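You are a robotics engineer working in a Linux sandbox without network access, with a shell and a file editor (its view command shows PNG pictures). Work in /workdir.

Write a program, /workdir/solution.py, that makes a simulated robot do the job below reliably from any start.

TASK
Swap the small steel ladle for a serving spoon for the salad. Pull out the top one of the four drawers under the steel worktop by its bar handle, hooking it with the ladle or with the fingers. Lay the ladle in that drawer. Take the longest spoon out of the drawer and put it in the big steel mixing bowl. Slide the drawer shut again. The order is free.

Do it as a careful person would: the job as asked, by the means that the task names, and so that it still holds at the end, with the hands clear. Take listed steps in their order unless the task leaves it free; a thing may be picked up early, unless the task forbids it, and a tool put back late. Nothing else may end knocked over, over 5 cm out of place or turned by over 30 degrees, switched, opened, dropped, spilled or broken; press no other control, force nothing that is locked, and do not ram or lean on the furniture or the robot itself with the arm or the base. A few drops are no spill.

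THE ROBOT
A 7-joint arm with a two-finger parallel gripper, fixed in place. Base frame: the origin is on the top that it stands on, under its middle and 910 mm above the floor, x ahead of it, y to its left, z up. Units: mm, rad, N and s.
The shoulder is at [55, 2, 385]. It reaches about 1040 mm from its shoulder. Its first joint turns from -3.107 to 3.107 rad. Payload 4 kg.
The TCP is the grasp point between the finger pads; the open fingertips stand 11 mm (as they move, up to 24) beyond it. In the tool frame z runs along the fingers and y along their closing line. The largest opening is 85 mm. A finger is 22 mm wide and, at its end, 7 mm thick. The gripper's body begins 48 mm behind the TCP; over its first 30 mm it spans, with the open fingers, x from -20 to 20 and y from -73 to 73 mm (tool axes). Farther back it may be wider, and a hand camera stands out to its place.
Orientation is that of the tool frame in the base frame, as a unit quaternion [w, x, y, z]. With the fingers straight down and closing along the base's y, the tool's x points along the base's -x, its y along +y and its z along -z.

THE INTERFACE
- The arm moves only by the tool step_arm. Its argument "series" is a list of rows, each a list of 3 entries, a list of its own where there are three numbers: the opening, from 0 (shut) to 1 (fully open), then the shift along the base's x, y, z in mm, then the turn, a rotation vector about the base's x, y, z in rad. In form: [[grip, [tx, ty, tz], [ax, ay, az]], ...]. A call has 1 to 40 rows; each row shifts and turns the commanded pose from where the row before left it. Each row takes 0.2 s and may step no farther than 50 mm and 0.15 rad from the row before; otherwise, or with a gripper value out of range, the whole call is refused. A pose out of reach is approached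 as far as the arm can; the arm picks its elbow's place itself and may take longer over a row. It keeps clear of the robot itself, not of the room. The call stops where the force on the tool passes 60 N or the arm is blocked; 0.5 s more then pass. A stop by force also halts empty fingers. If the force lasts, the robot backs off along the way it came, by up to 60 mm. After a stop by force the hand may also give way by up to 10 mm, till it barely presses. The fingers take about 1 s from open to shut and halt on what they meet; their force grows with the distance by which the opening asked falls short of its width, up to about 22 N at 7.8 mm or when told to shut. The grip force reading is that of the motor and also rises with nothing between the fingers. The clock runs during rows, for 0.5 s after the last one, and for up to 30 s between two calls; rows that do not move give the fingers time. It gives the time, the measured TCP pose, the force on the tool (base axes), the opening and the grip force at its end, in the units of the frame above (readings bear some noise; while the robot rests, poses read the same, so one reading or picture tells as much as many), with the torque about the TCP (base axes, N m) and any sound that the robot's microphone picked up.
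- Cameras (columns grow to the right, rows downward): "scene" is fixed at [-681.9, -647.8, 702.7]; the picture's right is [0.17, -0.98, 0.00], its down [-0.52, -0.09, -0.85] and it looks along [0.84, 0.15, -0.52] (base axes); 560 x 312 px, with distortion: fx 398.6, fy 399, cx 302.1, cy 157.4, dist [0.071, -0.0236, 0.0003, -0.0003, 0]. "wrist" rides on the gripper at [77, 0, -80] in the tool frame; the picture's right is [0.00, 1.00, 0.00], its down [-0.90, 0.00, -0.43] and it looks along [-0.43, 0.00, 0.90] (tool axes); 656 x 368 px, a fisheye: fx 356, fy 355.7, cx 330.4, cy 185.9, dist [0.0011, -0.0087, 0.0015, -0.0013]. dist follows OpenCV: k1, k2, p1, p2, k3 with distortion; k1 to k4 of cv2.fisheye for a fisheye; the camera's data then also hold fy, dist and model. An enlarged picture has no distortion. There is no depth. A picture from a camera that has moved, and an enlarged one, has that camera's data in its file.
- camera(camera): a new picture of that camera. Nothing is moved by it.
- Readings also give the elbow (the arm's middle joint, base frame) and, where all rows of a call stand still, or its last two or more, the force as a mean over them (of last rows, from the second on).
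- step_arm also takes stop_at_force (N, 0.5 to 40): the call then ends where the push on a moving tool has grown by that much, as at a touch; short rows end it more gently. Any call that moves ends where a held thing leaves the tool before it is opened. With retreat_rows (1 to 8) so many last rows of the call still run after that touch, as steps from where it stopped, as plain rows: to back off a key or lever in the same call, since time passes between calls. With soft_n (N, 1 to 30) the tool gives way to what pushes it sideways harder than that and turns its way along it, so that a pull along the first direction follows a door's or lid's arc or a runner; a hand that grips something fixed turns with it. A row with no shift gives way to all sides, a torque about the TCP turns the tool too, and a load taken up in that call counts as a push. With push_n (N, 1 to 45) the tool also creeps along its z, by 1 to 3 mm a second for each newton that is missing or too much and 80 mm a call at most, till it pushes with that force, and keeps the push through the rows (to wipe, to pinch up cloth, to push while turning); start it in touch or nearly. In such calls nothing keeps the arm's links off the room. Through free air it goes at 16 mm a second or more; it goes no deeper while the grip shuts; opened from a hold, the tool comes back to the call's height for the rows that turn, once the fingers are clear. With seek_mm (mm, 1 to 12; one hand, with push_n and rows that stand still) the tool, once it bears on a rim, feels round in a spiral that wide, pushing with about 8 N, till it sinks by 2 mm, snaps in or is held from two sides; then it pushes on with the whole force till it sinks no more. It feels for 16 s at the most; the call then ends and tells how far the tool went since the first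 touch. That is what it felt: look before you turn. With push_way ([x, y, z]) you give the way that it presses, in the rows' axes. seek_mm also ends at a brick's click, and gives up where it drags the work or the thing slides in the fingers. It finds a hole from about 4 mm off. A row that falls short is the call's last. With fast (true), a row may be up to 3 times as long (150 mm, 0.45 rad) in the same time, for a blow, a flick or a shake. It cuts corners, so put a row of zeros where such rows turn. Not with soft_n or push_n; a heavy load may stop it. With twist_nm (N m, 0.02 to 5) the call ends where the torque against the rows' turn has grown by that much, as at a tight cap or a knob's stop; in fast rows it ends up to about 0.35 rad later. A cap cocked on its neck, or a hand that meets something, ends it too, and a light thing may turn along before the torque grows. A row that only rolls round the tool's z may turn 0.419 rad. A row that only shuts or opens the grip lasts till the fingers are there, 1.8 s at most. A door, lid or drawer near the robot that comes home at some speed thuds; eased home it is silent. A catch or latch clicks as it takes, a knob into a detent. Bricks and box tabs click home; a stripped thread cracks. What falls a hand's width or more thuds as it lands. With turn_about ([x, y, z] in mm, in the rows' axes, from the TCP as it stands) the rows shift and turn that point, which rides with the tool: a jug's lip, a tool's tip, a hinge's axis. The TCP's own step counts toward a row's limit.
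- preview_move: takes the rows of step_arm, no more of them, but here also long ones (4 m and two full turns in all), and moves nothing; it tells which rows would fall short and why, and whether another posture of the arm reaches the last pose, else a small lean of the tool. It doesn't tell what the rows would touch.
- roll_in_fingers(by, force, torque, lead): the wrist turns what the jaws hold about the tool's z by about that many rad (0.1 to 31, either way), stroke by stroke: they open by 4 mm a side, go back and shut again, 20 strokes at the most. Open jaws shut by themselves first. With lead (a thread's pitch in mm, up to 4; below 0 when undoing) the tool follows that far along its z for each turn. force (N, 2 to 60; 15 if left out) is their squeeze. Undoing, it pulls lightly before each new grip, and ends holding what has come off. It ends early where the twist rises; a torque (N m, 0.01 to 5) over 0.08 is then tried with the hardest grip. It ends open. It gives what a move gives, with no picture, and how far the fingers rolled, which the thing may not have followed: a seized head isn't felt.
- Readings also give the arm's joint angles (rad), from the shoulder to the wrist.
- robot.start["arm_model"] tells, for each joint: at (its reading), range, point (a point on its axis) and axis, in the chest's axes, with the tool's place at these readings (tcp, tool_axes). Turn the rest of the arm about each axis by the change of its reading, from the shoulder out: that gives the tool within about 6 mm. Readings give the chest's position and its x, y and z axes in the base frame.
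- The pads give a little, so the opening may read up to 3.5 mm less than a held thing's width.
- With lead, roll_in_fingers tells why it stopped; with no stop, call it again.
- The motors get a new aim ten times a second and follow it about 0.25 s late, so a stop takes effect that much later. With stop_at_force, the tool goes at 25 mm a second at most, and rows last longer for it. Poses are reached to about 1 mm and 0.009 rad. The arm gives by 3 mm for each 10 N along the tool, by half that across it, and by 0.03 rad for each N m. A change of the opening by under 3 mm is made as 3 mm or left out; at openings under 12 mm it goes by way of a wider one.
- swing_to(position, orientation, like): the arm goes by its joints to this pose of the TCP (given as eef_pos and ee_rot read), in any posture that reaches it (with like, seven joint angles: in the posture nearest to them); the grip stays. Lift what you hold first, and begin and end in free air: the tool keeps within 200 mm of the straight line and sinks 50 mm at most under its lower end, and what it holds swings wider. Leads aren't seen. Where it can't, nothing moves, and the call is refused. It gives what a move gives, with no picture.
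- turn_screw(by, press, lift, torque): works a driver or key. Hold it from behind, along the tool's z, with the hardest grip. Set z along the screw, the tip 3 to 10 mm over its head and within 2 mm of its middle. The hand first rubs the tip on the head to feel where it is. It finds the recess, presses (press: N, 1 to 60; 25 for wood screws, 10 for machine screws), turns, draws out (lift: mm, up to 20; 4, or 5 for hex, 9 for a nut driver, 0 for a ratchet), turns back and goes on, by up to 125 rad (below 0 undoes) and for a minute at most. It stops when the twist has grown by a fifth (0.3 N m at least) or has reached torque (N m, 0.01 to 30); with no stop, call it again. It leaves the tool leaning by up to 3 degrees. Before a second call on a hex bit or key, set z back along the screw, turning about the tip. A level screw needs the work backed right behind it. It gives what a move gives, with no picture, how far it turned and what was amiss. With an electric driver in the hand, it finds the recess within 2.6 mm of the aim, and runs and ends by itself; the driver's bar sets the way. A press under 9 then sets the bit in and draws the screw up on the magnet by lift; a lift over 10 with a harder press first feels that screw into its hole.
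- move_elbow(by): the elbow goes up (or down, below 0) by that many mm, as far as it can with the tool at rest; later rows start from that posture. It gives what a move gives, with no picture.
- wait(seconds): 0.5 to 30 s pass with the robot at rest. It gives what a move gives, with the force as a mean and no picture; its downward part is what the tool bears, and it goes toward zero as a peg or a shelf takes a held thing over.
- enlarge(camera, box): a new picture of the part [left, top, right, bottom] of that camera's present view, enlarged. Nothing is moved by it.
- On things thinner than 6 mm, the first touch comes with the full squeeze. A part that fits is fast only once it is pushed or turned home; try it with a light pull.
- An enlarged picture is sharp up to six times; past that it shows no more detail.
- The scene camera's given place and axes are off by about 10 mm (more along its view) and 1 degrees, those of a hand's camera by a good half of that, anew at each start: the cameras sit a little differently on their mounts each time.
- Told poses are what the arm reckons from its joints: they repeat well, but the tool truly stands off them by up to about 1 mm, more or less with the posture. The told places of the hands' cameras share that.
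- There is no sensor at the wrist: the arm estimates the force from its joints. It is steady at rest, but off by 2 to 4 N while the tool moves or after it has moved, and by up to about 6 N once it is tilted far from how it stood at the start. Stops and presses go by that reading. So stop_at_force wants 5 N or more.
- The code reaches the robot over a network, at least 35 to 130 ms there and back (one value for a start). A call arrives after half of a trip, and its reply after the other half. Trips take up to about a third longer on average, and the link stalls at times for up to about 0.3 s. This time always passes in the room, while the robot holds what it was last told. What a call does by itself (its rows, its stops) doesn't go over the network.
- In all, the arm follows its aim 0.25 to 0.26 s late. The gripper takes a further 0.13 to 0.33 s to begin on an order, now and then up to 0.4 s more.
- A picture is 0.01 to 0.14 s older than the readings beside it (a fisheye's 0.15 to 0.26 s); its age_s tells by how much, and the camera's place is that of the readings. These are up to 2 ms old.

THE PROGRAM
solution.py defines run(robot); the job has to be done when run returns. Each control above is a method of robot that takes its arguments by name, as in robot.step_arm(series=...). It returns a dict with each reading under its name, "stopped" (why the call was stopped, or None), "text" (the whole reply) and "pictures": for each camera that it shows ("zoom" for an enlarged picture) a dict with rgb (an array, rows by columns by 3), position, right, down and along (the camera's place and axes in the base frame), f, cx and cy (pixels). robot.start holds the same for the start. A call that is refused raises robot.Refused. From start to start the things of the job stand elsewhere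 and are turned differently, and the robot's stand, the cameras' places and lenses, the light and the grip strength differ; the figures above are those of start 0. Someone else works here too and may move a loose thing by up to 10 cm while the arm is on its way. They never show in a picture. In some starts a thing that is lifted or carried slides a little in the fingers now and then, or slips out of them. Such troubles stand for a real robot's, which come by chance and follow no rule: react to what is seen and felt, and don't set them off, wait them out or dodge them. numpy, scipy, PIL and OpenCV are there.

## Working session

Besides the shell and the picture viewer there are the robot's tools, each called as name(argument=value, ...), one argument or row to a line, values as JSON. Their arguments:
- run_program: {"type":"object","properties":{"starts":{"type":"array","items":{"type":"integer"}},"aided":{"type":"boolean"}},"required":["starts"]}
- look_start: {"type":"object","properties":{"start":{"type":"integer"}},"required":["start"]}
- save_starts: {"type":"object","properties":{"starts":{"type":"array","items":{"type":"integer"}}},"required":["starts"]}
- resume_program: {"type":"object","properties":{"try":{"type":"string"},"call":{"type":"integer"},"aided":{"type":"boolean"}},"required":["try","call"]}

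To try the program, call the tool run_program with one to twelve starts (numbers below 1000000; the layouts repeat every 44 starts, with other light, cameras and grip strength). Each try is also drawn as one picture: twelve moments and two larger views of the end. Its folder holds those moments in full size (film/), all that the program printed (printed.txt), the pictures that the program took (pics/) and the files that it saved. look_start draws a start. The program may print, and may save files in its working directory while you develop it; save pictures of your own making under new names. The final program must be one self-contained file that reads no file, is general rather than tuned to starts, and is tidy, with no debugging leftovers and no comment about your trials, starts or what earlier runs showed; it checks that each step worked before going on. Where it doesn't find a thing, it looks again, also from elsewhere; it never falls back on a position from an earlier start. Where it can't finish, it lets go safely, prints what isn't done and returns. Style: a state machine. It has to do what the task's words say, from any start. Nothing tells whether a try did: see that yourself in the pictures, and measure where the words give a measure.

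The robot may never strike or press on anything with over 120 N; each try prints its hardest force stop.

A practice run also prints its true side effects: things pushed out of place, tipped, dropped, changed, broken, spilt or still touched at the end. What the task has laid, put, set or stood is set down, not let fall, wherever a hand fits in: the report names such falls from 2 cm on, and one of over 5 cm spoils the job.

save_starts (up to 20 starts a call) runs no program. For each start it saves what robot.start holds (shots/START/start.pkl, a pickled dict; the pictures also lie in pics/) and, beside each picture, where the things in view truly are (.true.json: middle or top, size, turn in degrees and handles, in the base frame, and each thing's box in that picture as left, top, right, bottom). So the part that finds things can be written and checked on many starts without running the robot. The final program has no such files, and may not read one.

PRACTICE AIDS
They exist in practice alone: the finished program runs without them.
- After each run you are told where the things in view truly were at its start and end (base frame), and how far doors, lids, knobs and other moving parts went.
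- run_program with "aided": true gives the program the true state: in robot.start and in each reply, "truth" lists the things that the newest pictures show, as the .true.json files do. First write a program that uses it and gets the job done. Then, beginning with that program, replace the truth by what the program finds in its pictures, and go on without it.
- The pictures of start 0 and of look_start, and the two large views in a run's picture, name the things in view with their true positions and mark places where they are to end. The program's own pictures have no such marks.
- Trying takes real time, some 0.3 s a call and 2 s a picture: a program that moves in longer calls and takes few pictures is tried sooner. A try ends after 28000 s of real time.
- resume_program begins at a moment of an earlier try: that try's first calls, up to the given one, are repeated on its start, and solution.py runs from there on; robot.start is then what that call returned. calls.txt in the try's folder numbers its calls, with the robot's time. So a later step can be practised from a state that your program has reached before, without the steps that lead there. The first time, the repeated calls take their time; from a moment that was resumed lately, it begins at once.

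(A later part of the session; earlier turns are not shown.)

View /workdir/dev/m.png

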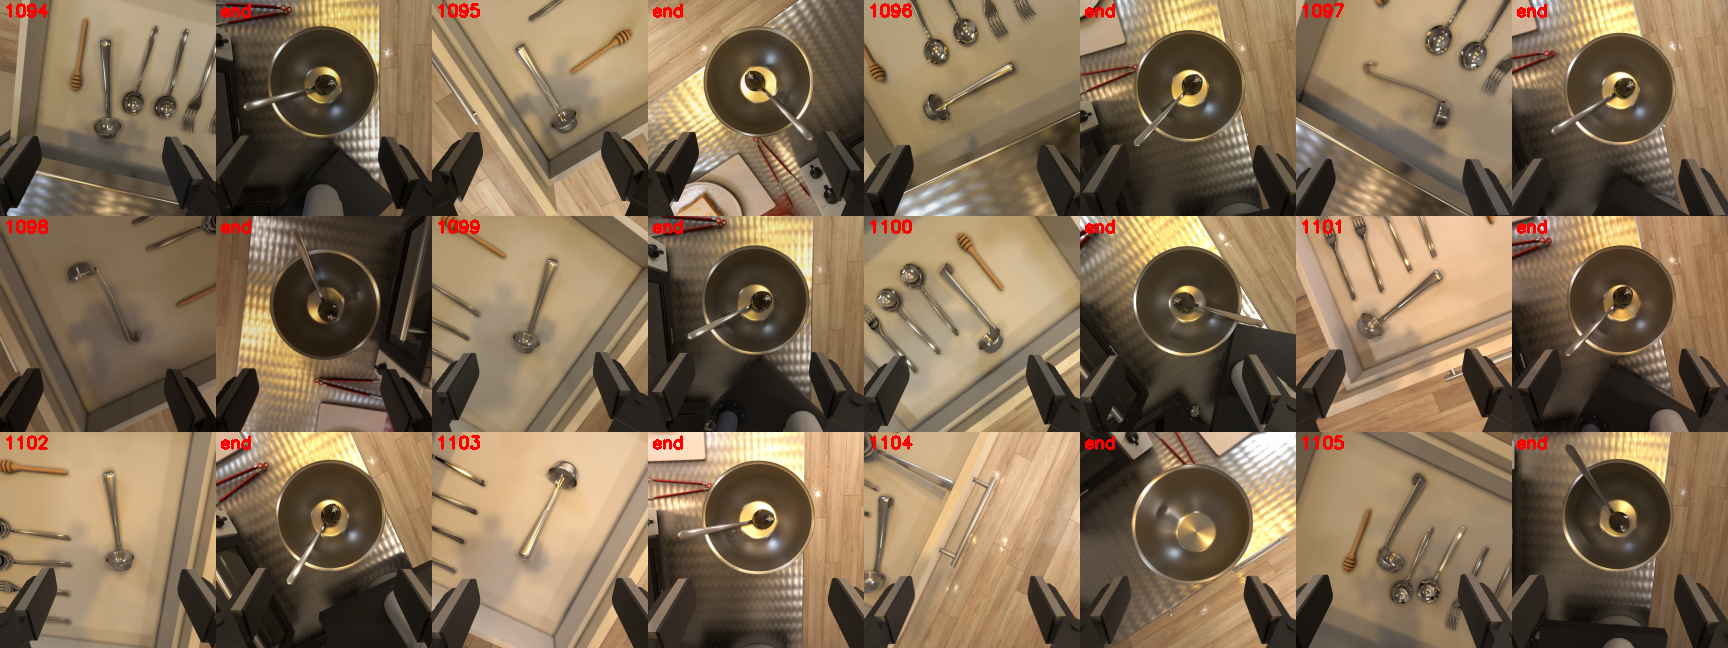

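```bash
cd /workdir; cmp solution.py dev/final_072.py && echo same; ls runs | tail -15; ls runs/072_start1104 runs/072_start1104/pics; cat runs/072_start1104/printed.txt
```

```text
same
069_start1092
070_start1092
071_start1060
072_start1094
072_start1095
072_start1096
072_start1097
072_start1098
072_start1099
072_start1100
072_start1101
072_start1102
072_start1103
072_start1104
072_start1105
runs/072_start1104:
calls.txt
film
film.png
pics
printed.txt
solution.py

runs/072_start1104/pics:
000_scene.json
000_scene.png
000_wrist.json
000_wrist.png
005_wrist.json
005_wrist.png
008_wrist.json
008_wrist.png
012_wrist.json
012_wrist.png
017_wrist.json
017_wrist.png
023_wrist.json
023_wrist.png
028_wrist.json
028_wrist.png
033_zoom.json
033_zoom.png
038_zoom.json
038_zoom.png
043_zoom.json
043_zoom.png
062_zoom.json
062_zoom.png
078_zoom.json
078_zoom.png
083_zoom.json
083_zoom.png
087_zoom.json
087_zoom.png
091_zoom.json
091_zoom.png
095_zoom.json
095_zoom.png
099_zoom.json
099_zoom.png
107_wrist.json
107_wrist.png
118_zoom.json
118_zoom.png
121_zoom.json
121_zoom.png
125_zoom.json
125_zoom.png
129_zoom.json
129_zoom.png
133_zoom.json
133_zoom.png
136_zoom.json
136_zoom.png
140_zoom.json
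140_zoom.png
146_zoom.json
146_zoom.png
150_zoom.json
150_zoom.png
154_zoom.json
154_zoom.png
158_zoom.json
158_zoom.png
163_zoom.json
163_zoom.png
170_zoom.json
170_zoom.png
176_zoom.json
176_zoom.png
181_zoom.json
181_zoom.png
184_zoom.json
184_zoom.png
187_zoom.json
187_zoom.png
191_zoom.json
191_zoom.png
194_zoom.json
194_zoom.png
197_zoom.json
197_zoom.png
201_zoom.json
201_zoom.png
206_zoom.json
206_zoom.png
211_zoom.json
211_zoom.png
214_zoom.json
214_zoom.png
218_zoom.json
218_zoom.png
223_zoom.json
223_zoom.png
227_zoom.json
227_zoom.png
234_zoom.json
234_zoom.png
238_zoom.json
238_zoom.png
241_zoom.json
241_zoom.png
244_zoom.json
244_zoom.png
248_zoom.json
248_zoom.png
251_zoom.json
251_zoom.png
254_zoom.json
254_zoom.png
257_zoom.json
257_zoom.png
263_zoom.json
263_zoom.png
267_zoom.json
267_zoom.png
270_zoom.json
270_zoom.png
275_zoom.json
275_zoom.png
279_zoom.json
279_zoom.png
286_zoom.json
286_zoom.png
292_zoom.json
292_zoom.png
296_zoom.json
296_zoom.png
300_zoom.json
300_zoom.png
303_zoom.json
303_zoom.png
307_zoom.json
307_zoom.png
310_zoom.json
310_zoom.png
313_zoom.json
313_zoom.png
317_zoom.json
317_zoom.png
321_zoom.json
321_zoom.png
325_zoom.json
325_zoom.png
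328_zoom.json
328_zoom.png
333_zoom.json
333_zoom.png
337_zoom.json
337_zoom.png
343_zoom.json
343_zoom.png
350_zoom.json
350_zoom.png
353_zoom.json
353_zoom.png
356_zoom.json
356_zoom.png
359_zoom.json
359_zoom.png
368_wrist.json
368_wrist.png
385_zoom.json
385_zoom.png
388_zoom.json
388_zoom.png
403_zoom.json
403_zoom.png
408_zoom.json
408_zoom.png
411_zoom.json
411_zoom.png
TAKE_SPOON: the spoon has left the fingers
TAKE_SPOON: the longest spoon is not to be seen
TAKE_SPOON: the longest spoon is not to be seen
TAKE_SPOON: the longest spoon is not to be seen
TAKE_SPOON: the longest spoon is not to be seen
Not done: the longest spoon is not in the bowl.
```

View /workdir/runs/072_start1104/film.png

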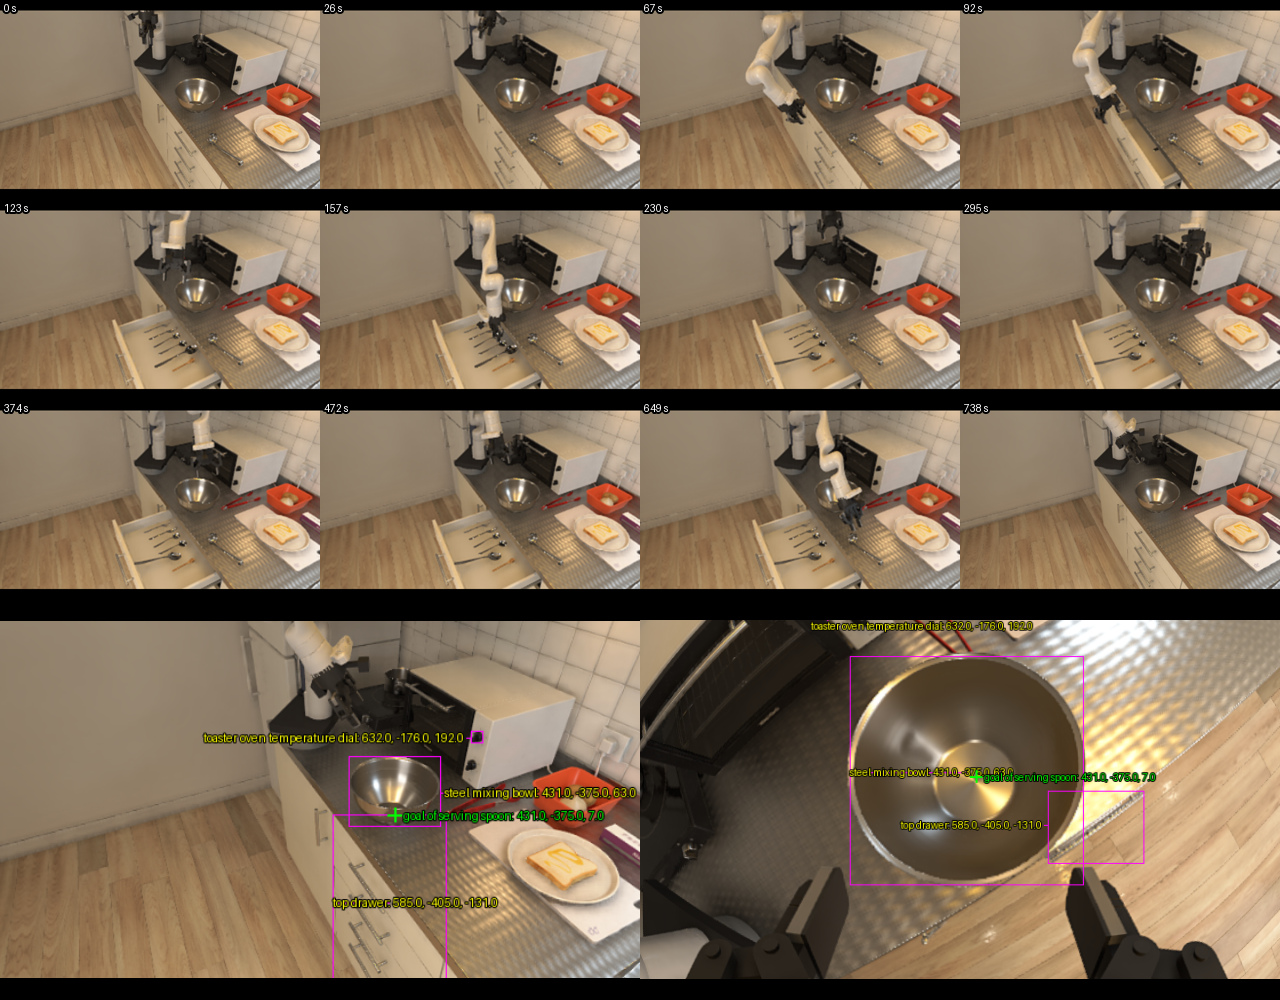

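```bash
cd /workdir; cat dev/p_see.py
```

```text
NOTES = []
NOTE = NOTES.append
# ---------------------------------------------------------------- pictures

class Outline:
    """Points along curves, each with the curve's direction there and the number of the part that it belongs to."""

    def __init__(self, *parts, spacing=4.0):
        rows = []
        for number, curves in enumerate(parts):
            for curve in map(np.array, curves):
                run = np.append(0, np.cumsum(np.linalg.norm(np.diff(curve, axis=0), axis=1)))
                marks = np.linspace(0, run[-1], int(run[-1] / spacing) + 2)
                knots = np.column_stack([np.interp(marks, run, column) for column in curve.T])
                steps = np.diff(knots, axis=0)
                tangents = steps / (np.linalg.norm(steps, axis=1, keepdims=True) + 1e-9)
                rows.append(np.column_stack([knots[1:] - steps / 2, tangents, np.full(len(steps), number)]))
        rows = np.vstack(rows).astype(np.float32)
        self.points, self.tangents = rows[:, :3], rows[:, 3:6]
        self.members = np.float32(rows[:, 6:] == np.arange(len(parts)))


def edge_tensor(image):
    """The gradient at twice its angle, so that both sides of a line add up; its length is the edge's energy."""
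    gx, gy = (cv2.Scharr(image, cv2.CV_32F, *order) / 32 for order in ((1, 0), (0, 1)))
    tensor = cv2.GaussianBlur(np.dstack([(gx * gx - gy * gy).mean(2), (2 * gx * gy).mean(2)]), (0, 0), 0.6)
    return tensor, np.linalg.norm(tensor, axis=2)


class Picture:
    """A picture of the hand camera, turned into a field that tells where sharp edges are and how they run."""

    def __init__(self, data, mount, opening):
        self.data = data
        self.told_axes = np.column_stack([data[name] for name in ("right", "down", "along")])
        self.R = self.told_axes @ CAMERA_AXES.T
        self.p = data["position"] - self.R @ CAMERA_PLACE
        self.set_mount(mount)
        light = cv2.GaussianBlur(np.log(data["rgb"].astype(np.float32) + 12), (0, 0), 0.7)
        self.texture = np.clip((light - cv2.GaussianBlur(light, (0, 0), 3)).mean(2), -0.1, 0.1)
        tensor, energy = edge_tensor(light)
        _, detail = edge_tensor(light - 0.85 * cv2.GaussianBlur(light, (0, 0), 1.9))
        self.sharpness = detail / (detail + max(6 * np.median(detail), 1e-4))
        field = tensor * (self.sharpness / (cv2.dilate(energy, np.ones((3, 3))) + 1e-9))[..., None]
        self.fields = {0: np.dstack([field, np.ones_like(energy)])}
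        if opening is not None:
            self.hide_fingers(opening)

    def set_mount(self, mount):
        """Corrects the camera's place by a shift and by a turn about the TCP, both in its own axes."""
        spin = Rotation.from_rotvec(self.told_axes @ mount[3:]).as_matrix()
        self.eye = np.float32(self.p + spin @ (self.data["position"] + self.told_axes @ mount[:3] - self.p))
        self.axes = np.float32(spin @ self.told_axes)

    def project(self, points):
        data = self.data
        x, y, z = np.moveaxis((np.asarray(points, np.float32) - self.eye) @ self.axes, -1, 0)
        if data.get("model") == "fisheye":
            off_axis = np.hypot(x, y) + 1e-6
            angle = np.arctan2(off_axis, z)
            scale = angle * np.polyval(np.float32([*data["dist"][::-1], 1]), angle * angle) / off_axis
        else:
            scale = 1 / np.maximum(z, 1e-3)
        return data["cx"] + data["f"] * x * scale, data["cy"] + data.get("fy", data["f"]) * y * scale

    def ground(self, height):
        """Where the ray of each pixel of an enlarged picture comes down to this height."""
        v, u = np.indices(self.sharpness.shape, np.float32)
        rays = np.dstack([u - self.data["cx"], v - self.data["cy"], np.full_like(u, self.data["f"])]) @ self.axes.T
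        return self.eye + rays * ((height - self.eye[2]) / np.minimum(rays[..., 2:], -1e-3))

    def only(self, mask):
        """A copy of the picture with all but these pixels out of view."""
        part = copy.copy(self)
        part.fields = {0: self.fields[0] * mask[..., None]}
        return part

    def hide(self, points):
        """Takes the hull of these points, given in tool axes, out of view."""
        covered, corners = np.zeros(self.sharpness.shape, np.uint8), self.project(self.p + points @ self.R.T)
        cv2.fillConvexPoly(covered, cv2.convexHull(np.int32(np.clip(np.column_stack(corners), -1e4, 1e4))), 1)
        self.fields = self.only(covered == 0).fields

    def hide_fingers(self, opening):
        half, tip = opening / 2, tip_reach(opening)
        for side, box in itertools.product((1, -1), (((-13, 13), (half - 1.5, half + 13), (tip - 40, tip + 1)),
                                                     ((-20, 20), (half - 8, half + 32), (tip - 64, tip - 34)))):
            self.hide(np.array(list(itertools.product(*box))) * [1, side, 1])

    def sample(self, image, u, v):
        u, v, shape = np.float32(u).reshape(-1, u.shape[-1]), np.float32(v).reshape(-1, u.shape[-1]), u.shape
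        chunks = [cv2.remap(image, u[i:i + 30000], v[i:i + 30000], cv2.INTER_LINEAR) for i in range(0, len(u), 30000)]
        return np.concatenate(chunks).reshape(shape + image.shape[2:])

    def edges_near(self, points):
        """Whether sharp edges show close to each of these points."""
        strength = cv2.GaussianBlur(np.hypot(*np.moveaxis(self.fields[0], -1, 0)[:2]), (0, 0), 5)
        return self.sample(cv2.dilate(strength, np.ones((9, 9))), *self.project(points[None] + 10 * UP))[0] > 0.12

    def busy(self, points):
        """Whether something shows at each of these points of a plain surface."""
        strength = cv2.GaussianBlur(np.hypot(*np.moveaxis(self.fields[0], -1, 0)[:2]), (0, 0), 2)
        return self.sample(strength, *self.project(points)) > 0.2

    def agreement(self, points, tangents, blur=0):
        """How well, from -1 to 1, an edge runs along each point's tangent, and whether the point is in view."""
        if blur not in self.fields:
            gain = np.float32([1 + blur / 2, 1 + blur / 2, 1])
            self.fields[blur] = np.clip(cv2.GaussianBlur(self.fields[0], (0, 0), blur) * gain, -1, 1)
        u, v = self.project(points)
        du, dv = np.subtract(self.project(points + tangents), (u, v))
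        a, b, seen = np.moveaxis(self.sample(self.fields[blur], u, v), -1, 0)
        return (a * (dv * dv - du * du) - b * 2 * du * dv) / (du * du + dv * dv + 1e-9), seen


def climb(score, start, steps):
    """The nearest peak of score, and its height."""
    start, steps = np.array(start, float), np.array(steps, float)
    simplex = np.vstack([np.zeros(len(start)), np.eye(len(start))])
    best = optimize.minimize(lambda x: -score(start + x * steps), simplex[0], method="Nelder-Mead",
                             options=dict(initial_simplex=simplex, xatol=0.05, fatol=1e-3, maxfev=300))
    return start + best.x * steps, -best.fun


def highest(found):
    return max(found, key=lambda peak: peak[1])


def peaks(scores, places, apart, count):
    """The indices of the best scores whose places lie apart from each other."""
    found, left = [], np.array(scores, float)
    while len(found) < count and np.isfinite(left.max(initial=-np.inf)):
        found.append(int(np.argmax(left)))
        left[np.linalg.norm(places - places[found[-1]], axis=1) < apart] = -np.inf
    return found


def match(pictures, model, origins, axes, slack=0.0, least_seen=0.6):
    """For each origin, how well each part of a model placed there shows, give or take slack mm.

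    A model gives its outline for the way to the eye. A part counts as poorer where less than the share
    least_seen of it is in view.
    """
    origins, total, seen = np.reshape(origins, (-1, 1, 3)), 0, 0
    for picture in pictures:
        to_eye = picture.eye - origins.mean(axis=(0, 1))
        outline = model(*np.round(unit(to_eye) @ axes, 1))
        blur = np.round(2 * slack * picture.data["f"] / np.linalg.norm(to_eye)) / 2
        points, tangents = np.float32(origins + outline.points @ axes.T), np.float32(outline.tangents @ axes.T)
        shares = np.array(picture.agreement(points, tangents, blur)) @ (outline.members / outline.members.sum(axis=0))
        total, seen = total + shares[0], seen + shares[1]
    return total / np.maximum(seen, least_seen)


# ---------------------------------------------------------------- how the things look

@functools.lru_cache(maxsize=None)
def finger_model(*_):
    return Outline([np.array(edge) * [1, side, 1] for side in (1, -1) for edge in (
        [(11, 48.8, -25), (11, 48.8, 5)], [(11, 43.75, -25), (11, 43.75, 5)], [(-11.2, 42.5, -22), (-11.2, 42.5, 5)],
        [(8.8, 43.5, 10.3), (8.8, 48, 10.3)], [(6, 42.5, 11.1), (-6, 42.5, 11.1)], [(11, 44, -26.5), (11, 48, -26.5)])],
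        spacing=2)


@functools.lru_cache(maxsize=None)
def edge_model(*_):
    """The bright line on the worktop's rounded edge."""
    return Outline([[(-900, EDGE + 2.4, 0), (900, EDGE + 2.4, 0)]], spacing=12)


@functools.lru_cache(maxsize=None)
def bar_model(*toward):
    """The streaks along a bar handle and its posts, and the places beside and beyond it where none should be."""
    x, y = np.eye(3)[:2]
    across_bar, across_post = unit(np.cross(x, toward)), unit(np.cross(y, toward))

    def along_bar(offsets, start, end):
        return [[offset * across_bar + side * u * x for u in (start, end)] for offset in offsets for side in (1, -1)]

    return Outline(along_bar((-6, -3, 0, 3, 6), 0, 98),
                   [[side * 80 * x + offset * across_post + v * y for v in (9, 38)]
                    for offset in (-4, 0, 4) for side in (1, -1)],
                   along_bar((-10, 10), 0, 98), along_bar((-4, 0, 4), 106, 140), spacing=8)


@functools.lru_cache(maxsize=None)
def bowl_model(*_):
    return Outline(*([circle(z * UP, UP, radius)] for radius, z in ((129.5, 123.5), (122, 124), (57, 4))), spacing=10)


def arc(ring, keep):
    """The stretch of a closed curve whose points are marked."""
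    first = np.argmax(keep & ~np.roll(keep, 1))
    return np.roll(ring, -first, axis=0)[:keep.sum()]


@functools.lru_cache(maxsize=None)
def utensil_model(shape, spacing, *toward):
    """The handle's outer and inner half, the head's far contour and its rim, and where a longer thing would go on."""
    marks = np.linspace(*shape.handle[[0, -1], 0], 13)
    outer, inner = shape.sides(marks[:7], toward), shape.sides(marks[6:], toward)
    view = axes_from(toward, [1, 0, 0.01])
    flat = np.float32(shape.head @ view[:, :2])
    hull = shape.head[cv2.convexHull(flat, returnPoints=False)[:, 0]] @ view
    hull[:, 2] = hull[:, 2].mean()
    contour = arc(hull, hull[:, 0] > hull[:, 0].min() + 0.2 * np.ptp(hull[:, 0])) @ view.T
    from_behind = np.dot(shape.inward, toward) >= 0.05
    rim = arc(shape.rim, (shape.rim - shape.tips[1]) @ toward > -1) if from_behind else shape.rim
    return Outline(outer + [[side[0] - [3, 0, 0] for side in outer]], inner, [contour], [rim],
                   [[side[0] + u * unit(side[0] - side[-1]) for u in (18, 45)] for side in outer], spacing=spacing)


def rate_bar(pictures, frame, places, slack):
    bar, posts, beside, beyond = match(pictures, bar_model, frame.origin + places @ frame.axes.T, frame.axes, slack).T
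    return 0.6 * bar + 0.4 * posts - 0.25 * np.maximum(beside, 0) - 0.3 * np.maximum(beyond, 0)


def rate_utensil(picture, thing, slack, shifts=0.0):
    model = functools.partial(utensil_model, thing.shape, 3 + 4 * slack)
    outer, inner, contour, rim, beyond = match([picture], model, thing.origin + shifts, thing.axes, slack).T
    poorest = np.min([outer, inner, 0.65 * contour + 0.35 * rim], axis=0)
    return (outer + inner + contour + rim) / 8 + poorest / 2 - 0.3 * np.maximum(beyond, 0)


def unhidden(picture, room, height):
    """The part of a picture that shows the top at this height, with no furniture or bowl in the way."""
    def ground(z):
        return np.moveaxis(room.frame.local(picture.ground(z)), -1, 0)[:2]

    if height < FLOOR / 2:
        low, high = room.drawer_floor()
        mask = ((ground(0)[1] < EDGE - 3) & (ground(-38)[1] < EDGE - 3) & (ground(-43)[1] > 62 - room.pulled)
                & (ground(FLOOR)[1] < high[1] - 7))
        for z, margin in ((FLOOR + 17, -3), (WALL_TOP, 4)):
            mask &= np.all((ground(z).T > low + margin) & (ground(z).T < high - margin), axis=-1).T
    else:
        mask = np.abs(ground(0)[1] - EDGE) > 7
    if room.bowl is not None:
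        for radius, z in BOWL_PROFILE[2:]:
            mask &= np.linalg.norm((picture.ground(z) - room.bowl.top)[..., :2], axis=2) > radius + 4
    return picture.only(mask)


# ---------------------------------------------------------------- finding things

MAYBE, LIKELY, SURE = 0.36, 0.44, 0.53      # how well a utensil shows


def find_mount(pictures):
    """How the hand camera sits off CAMERA_PLACE, from where the open fingers show in its pictures."""
    def score(shifts, roll, slack=0.0):
        total = 0
        for picture in pictures:
            picture.set_mount([0, 0, 0, 0, 0, roll])
            origins = picture.p - shifts @ picture.told_axes.T
            total = total + match([picture], finger_model, origins, picture.R, slack)[:, 0]
        return total / len(pictures)

    shifts = grid((-14, 15), (-14, 15), (-20, 21, 2))
    best, _ = highest(climb(lambda x: score(x[:3], x[3])[0], [*shifts[i], roll], [0.5, 0.5, 1, 0.005])
                      for i in peaks(score(shifts, 0.0, 0.45), shifts, 3, 2) for roll in (-0.01, 0, 0.01))
    return np.array([*best[:3], 0, 0, best[3]])


def find_turn(ahead, spun, aside, mount):
    """The mount with the turn that makes three pictures from one spot agree: downwards, spun round, to the side."""
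    points = (ahead.eye * [1, 1, 0] + grid((-360, 360, 4), (-360, 360, 4), (0, 1))).reshape(180, 180, 3)

    def likeness(other, angles):
        views = []
        for picture in (ahead, other):
            picture.set_mount([*mount[:3], *angles])
            views.append(picture.sample(picture.texture * picture.fields[0][..., 2], *picture.project(points)))
        a, b = (view * (views[0] * views[1] != 0) for view in views)
        return np.sum(a * b) / np.sqrt(np.sum(a * a) * np.sum(b * b) + 1e-9)

    tilts = grid((-0.033, 0.034, 0.003), (-0.033, 0.034, 0.003))
    tilt, _ = climb(lambda x: likeness(spun, [*x, 0]), max(tilts, key=lambda x: likeness(spun, [*x, 0])), [0.001] * 2)
    roll = max(np.arange(-0.035, 0.035, 0.0005), key=lambda x: likeness(aside, [*tilt, x]))
    NOTE([mount[5], likeness(spun, [*tilt, roll]), likeness(aside, [*tilt, roll])])
    return np.array([*mount[:3], *tilt, roll])


def rate_edge(pictures, frame, offsets, slack):
    origins = frame.origin + np.reshape(offsets, (-1, 1)) * frame.y
    return np.array([match([picture], edge_model, origins, frame.axes, slack)[:, 0] for picture in pictures])


def find_edge(pictures):
    """A frame at the long straight edge of the top that the robot stands on, or None."""
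    def score(angle, offsets, slack):
        shares = rate_edge(pictures, Frame([0, 0], heading(angle)), offsets, slack)
        return (shares.mean(axis=0) + shares.min(axis=0)) / 2

    lines = grid((0, 2 * np.pi, 0.012), (-350, -60, 3))
    scores = np.concatenate([score(angle, np.unique(lines[:, 1]), 2.0) for angle in np.unique(lines[:, 0])])
    (angle, offset), quality = highest(climb(lambda x: score(*x, 1.0)[0], lines[i], [0.005, 2])
                                       for i in peaks(scores, lines * [500, 1], 8, 6))
    NOTE(quality)
    return Frame(offset * heading(angle), heading(angle)) if quality > 0.1 else None


def fit_edge(pictures, frame):
    """The frame, shifted and turned to where the worktop's edge shows in pictures taken from over the top."""
    def moved(angle, offset):
        return Frame(frame.at(0, offset, 0), turn(UP, angle) @ frame.y)

    best = np.zeros(2)
    for slack in (3.0, 1.5, 0.7):
        best, _ = climb(lambda x: rate_edge(pictures, moved(*x), 0.0, slack).mean(), best, [0.002 * slack, slack])
    return moved(*best)


def find_drawers(picture, frame):
    """How far along the counter the stack of four drawers is, from their bar handles; or None."""
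    middle = frame.local(picture.eye)[0]
    places = grid((middle - 560, middle + 560, 2), (-10, 11, 2), (BAR_HEIGHT, BAR_HEIGHT + 1))
    scores = np.concatenate([np.mean([rate_bar([picture], frame, part - below * DRAWER_PITCH * UP, 1.0)
                                      for below in range(4)], axis=0) for part in np.array_split(places, 10)])
    NOTE([round(float(scores[i]),2) for i in peaks(scores,places,30,3)])
    return places[scores.argmax(), 0] if scores.max() > 0.23 else None


def find_pull(picture, frame):
    """How far the top drawer is out, from where its bar shows; or None."""
    places = grid((-490, 15, 1), (-18, 19, 2), (BAR_HEIGHT, BAR_HEIGHT + 1))[:, [1, 0, 2]]
    scores = np.concatenate([rate_bar([picture], frame, part, 0.7) for part in np.array_split(places, 20)])
    NOTE([round(float(scores[i]),2) for i in peaks(scores,places,30,2)])
    return -places[scores.argmax(), 1] if scores.max() > 0.38 else None


def find_bowl(pictures, room):
    """The mixing bowl on the worktop, or None."""
    def score(feet, axes, slack):
        return match(pictures, bowl_model, feet, axes, slack) @ [0.5, 0.3, 0.2]

    def fit(place):
        def rate(x, slack):
            bowl = Bowl(x[:2], x[2:])
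            return score(bowl.foot, bowl.axes, slack)[0] - 0.5 * np.hypot(*x[2:])

        best = [*place[:2], 0, 0]
        for slack in (3.0, 1.0):
            best, quality = climb(lambda x: rate(x, slack), best, slack * np.array([2, 2, 0.015, 0.015]))
        return Bowl(best[:2], best[2:]), quality

    places = room.frame.origin + grid((-650, 651, 5), (50, 420, 5), (0, 1)) @ room.frame.axes.T
    bowl, quality = highest(fit(places[i]) for i in peaks(score(places, np.eye(3), 3.0), places, 8, 5))
    NOTE([quality, np.degrees(np.arccos(bowl.axes[2,2]))])
    return bowl if quality > 0.35 else None


def bowl_shows(picture, room):
    """Whether the bowl's rim, of which little may be in view, runs where it is thought to be."""
    feet = room.bowl.foot + grid((-6, 7, 2), (-6, 7, 2), (0, 1))
    quality = match([picture], bowl_model, feet, room.bowl.axes, 1.5, least_seen=0.12)[:, :2].mean(axis=1).max()
    NOTE(quality)
    return quality > 0.3


def handle_shows(picture, thing):
    """Whether a lying utensil's handle, of which little may be in view, runs where it is thought to be."""
    model, scores = functools.partial(utensil_model, thing.shape, 3.0), []
    for axes in (turn(UP, spin) @ thing.axes for spin in np.radians(np.arange(-3, 4))):
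        origins = thing.origin + np.outer(np.arange(-4, 4.1, 0.5), level(np.cross(UP, axes[:, 0])))
        scores.append(match([picture], model, origins, axes, 0.5, least_seen=0.3)[:, :2].mean(axis=1))
    NOTE(np.max(scores))
    return np.max(scores) > 0.35


def best_apart(guesses, count):
    """The best ways of lying that differ from each other, out of these pairs of a way and its score."""
    marks = np.array([[*place, *(100 * heading(bearing)), 20 * roll] for (place, bearing, roll), _ in guesses])
    return [guesses[i][0] for i in peaks([score for _, score in guesses], marks, 15, count)]


class Scan:
    """Looks in a picture for a utensil on the top at this height. A way of lying is a place, a bearing and a roll.

    With a rise, the utensil's handle is propped up by about that angle on a drawer wall or the worktop's edge.
    """

    def __init__(self, shape, picture, room, height, rise=0.0):
        self.shape, self.frame, self.rise = shape, room.frame, rise
        self.picture = picture if rise else unhidden(picture, room, height)
        self.low, self.high = room.drawer_floor() if height == FLOOR else np.array([(-650, EDGE - 100), (650, 400)])
        places = self.frame.origin + grid(*zip(self.low, self.high, (7, 7)), (height, height + 1)) @ self.frame.axes.T
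        self.places = places[self.picture.edges_near(places + 90 * rise * UP)]

    def misfit(self, thing, places):
        """How far a utensil put at each of these places goes through a wall, or its raised handle is from a prop."""
        middles, plan = self.frame.local(places)[:, :2], self.frame.axes[:, :2]
        spread = thing.at(self.shape.head if self.rise else self.shape.points) @ plan
        beyond = np.maximum(self.low - middles - spread.min(axis=0), middles + spread.max(axis=0) - self.high).max(1)
        if not self.rise:
            return beyond
        spine = thing.at(self.shape.spine(np.arange(self.shape.handle[0, 0], 50, 3)))
        at_wall, at_edge = (middles + spine[np.argmax(FLOOR + spine[:, 2] < z)] @ plan for z in (WALL_TOP, 0))
        lean = 1e-6 - level(thing.axes[:, 0]) @ plan
        to_wall = np.maximum((self.low - at_wall) / lean, (self.high - at_wall) / lean).min(axis=1)
        to_edge = (EDGE - at_edge[:, 1]) / max(lean[1], 0.01)
        return np.maximum(beyond, np.abs(np.minimum(to_wall, to_edge)) - 8)

    def rate(self, places, bearing, roll, slack, more_rise=0.0):
        """How well the utensil shows at each of these places, and fits in there."""
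        thing = Utensil.lying(self.shape, np.zeros(3), bearing, roll, self.rise + more_rise)
        places = np.reshape(places, (-1, 3))
        misfit = np.maximum(self.misfit(thing, places) - 2 - 2 * slack, 0)
        return rate_utensil(self.picture, thing, slack, places[:, None]) - 0.02 * misfit

    def settle(self, place, bearing, roll):
        """The best of the ways of lying close to this one, and its score."""
        places = place + grid((-18, 19, 3), (-7.5, 8, 2.5), (0, 1)) @ turn(UP, bearing).T
        bearings = bearing + np.radians(np.arange(-5, 6, 2))
        scores = np.array([self.rate(places, other, roll, 1.7) for other in bearings])
        i, j = np.unravel_index(scores.argmax(), scores.shape)
        return (places[j], bearings[i], roll), scores.max()

    def fit(self, place, bearing, roll):
        """The utensil lying about like this that shows best, and how well it does."""
        def way(x):
            rolled = np.clip(roll + 0.45 * np.tanh(x[3]), -self.shape.most_roll, self.shape.most_roll)
            return place + [x[0], x[1], 0], bearing + x[2], rolled

        def score(x, slack):
            return self.rate(*way(x), slack, x[4:].sum())[0] - self.shape.roll_cost * abs(way(x)[2])

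        steps = np.array([1, 1, 0.01, 0.2, 0.02][:5 if self.rise else 4])
        best = 0 * steps
        for slack in (2.5, 1.0):
            best, quality = climb(lambda x: score(x, slack), best, slack * steps)
        return Utensil.lying(self.shape, *way(best), self.rise + best[4:].sum()), quality

    def sweep(self, rolls):
        """The best fits in all of the picture."""
        guesses = []
        for roll, bearing in itertools.product(rolls, np.radians(np.arange(0, 360, 6))):
            thing = Utensil.lying(self.shape, np.zeros(3), bearing, roll, self.rise)
            places = self.places[self.misfit(thing, self.places) < 20]
            scores = self.rate(places, bearing, roll, 3.5) if len(places) else []
            guesses += [((places[i], bearing, roll), scores[i]) for i in peaks(scores, places, 30, 3)]
        guesses = [self.settle(*guess) for guess in best_apart(guesses, 30 * len(rolls))]
        return [self.fit(*guess) for guess in best_apart(guesses, 4)]


def newness(thing, room):
    """It speaks for a ladle in the drawer that the floor under it was free at first, and against it if it was not."""
    if thing is None or thing.shape is not LADLE or thing.ground() != FLOOR or room.first_floor_map is None:
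        return 0.0
    spine = room.frame.local(thing.at(LADLE.spine(np.arange(-80.0, 90, 10))))[:, :2]
    mapped = spine[:, 1] < EDGE - 25
    return np.mean(mapped * np.where(room.first_floor_map.gap(spine) > 6, 0.14, -0.14))


def find_lying(shape, pictures, room, height, expected=None):
    """The likeliest utensil of this shape on the worktop or on the drawer's floor, and how well it shows."""
    scans, fits = [Scan(shape, picture, room, height) for picture in pictures], [(None, 0.0)]
    if expected is not None:
        (x, y, _), bearing, _ = expected.rest()
        fits += [scan.fit(*scan.settle(np.array([x, y, height]), bearing, roll)[0])
                 for scan in scans for roll in itertools.chain(*shape.rolls)]
    for rolls in shape.rolls:
        if highest(fits)[1] < SURE:
            fits += [fit for scan in scans for fit in scan.sweep(rolls)]
    if shape is LADLE and height == FLOOR and highest(fits)[1] < SURE:
        propped = [Scan(shape, picture, room, height, rise) for picture in pictures for rise in (0.4, 0.65, 0.9, 1.15)]
        fits += [fit for scan in propped for fit in scan.sweep(sum(shape.rolls, ())) if fit[1] > LIKELY]
    NOTE([len(fits),round(float(highest(fits)[1]),2),round(float(max([q for t, q in fits if t is None or np.abs(t.origin - highest(fits)[0].origin).max() > 50])),2)])
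    return highest((thing, quality + newness(thing, room)) for thing, quality in fits)


def find_in_bowl(picture, room):
    """The spoon that leans in the bowl, or None."""
    def moved(thing, x):
        return Utensil(SPOON, thing.origin + x[:3], thing.axes @ Rotation.from_rotvec(x[3:]).as_matrix())

    def fit(thing):
        best, quality = climb(lambda x: rate_utensil(picture, moved(thing, x), 1.5)[0], np.zeros(6),
                              [3, 3, 3, 0.15, 0.04, 0.03])
        return moved(thing, best), quality

    guesses = [room.bowl.holding(leaning_spoon(lean, roll, skew), bearing)
               for lean, roll, skew, bearing in itertools.product(
                   (0.5, 0.6, 0.67, 0.78), (0,), (-0.15, -0.07, 0, 0.07, 0.15), np.arange(0, 6.28, 0.06))]
    scores = [rate_utensil(picture, thing, 3.5)[0] for thing in guesses]
    marks = np.array([thing.ends().ravel() for thing in guesses])
    thing, quality = highest(fit(guesses[i]) for i in peaks(scores, marks, 15, 4))
    NOTE(quality)
    return thing if quality > 0.3 else None


def crowding(pictures, thing, u):
    """How much of the drawer's floor is taken where the fingers would come down to grasp a thing's handle at u."""
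    if thing.ground() != FLOOR:
        return 0.0
    finger = grid((-13, 14, 2), (PICK_OPENING / 2, PICK_OPENING / 2 + 10, 2), (FLOOR + 6, FLOOR + 7))
    fingers = np.array([finger, finger * [1, -1, 1]]) @ turn(UP, thing.rest()[1]).T
    points = thing.at(thing.shape.spine(u)) * [1, 1, 0] + fingers
    return max((picture.busy(points).mean() for picture in pictures), default=0.0)


class FloorMap:
    """How far each place of the open drawer's floor is from anything that lies there, or from what is not seen."""
    CELL = 2.0

    def __init__(self, pictures, room):
        self.corner = np.array([-HALF_WIDTH, FRONT_WALL - room.pulled])
        xs, ys = np.arange(self.corner[0], HALF_WIDTH, self.CELL), np.arange(self.corner[1], EDGE, self.CELL)
        cells = np.stack([*np.meshgrid(xs, ys, indexing="ij"), np.full((len(xs), len(ys)), FLOOR + 6)], axis=-1)
        points = room.frame.origin + cells @ room.frame.axes.T
        seen, taken = np.zeros((2, len(xs), len(ys)), bool)
        for picture in (unhidden(picture, room, FLOOR) for picture in pictures):
            seen |= picture.sample(picture.fields[0][..., 2], *picture.project(points)) > 0.9
            taken |= picture.busy(points)
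        self.distances = ndimage.distance_transform_edt(np.pad(seen & ~taken, 1))[1:-1, 1:-1] * self.CELL

    def gap(self, places):
        cells = np.moveaxis((places - self.corner) / self.CELL, -1, 0)
        return ndimage.map_coordinates(self.distances, cells, order=0)
```

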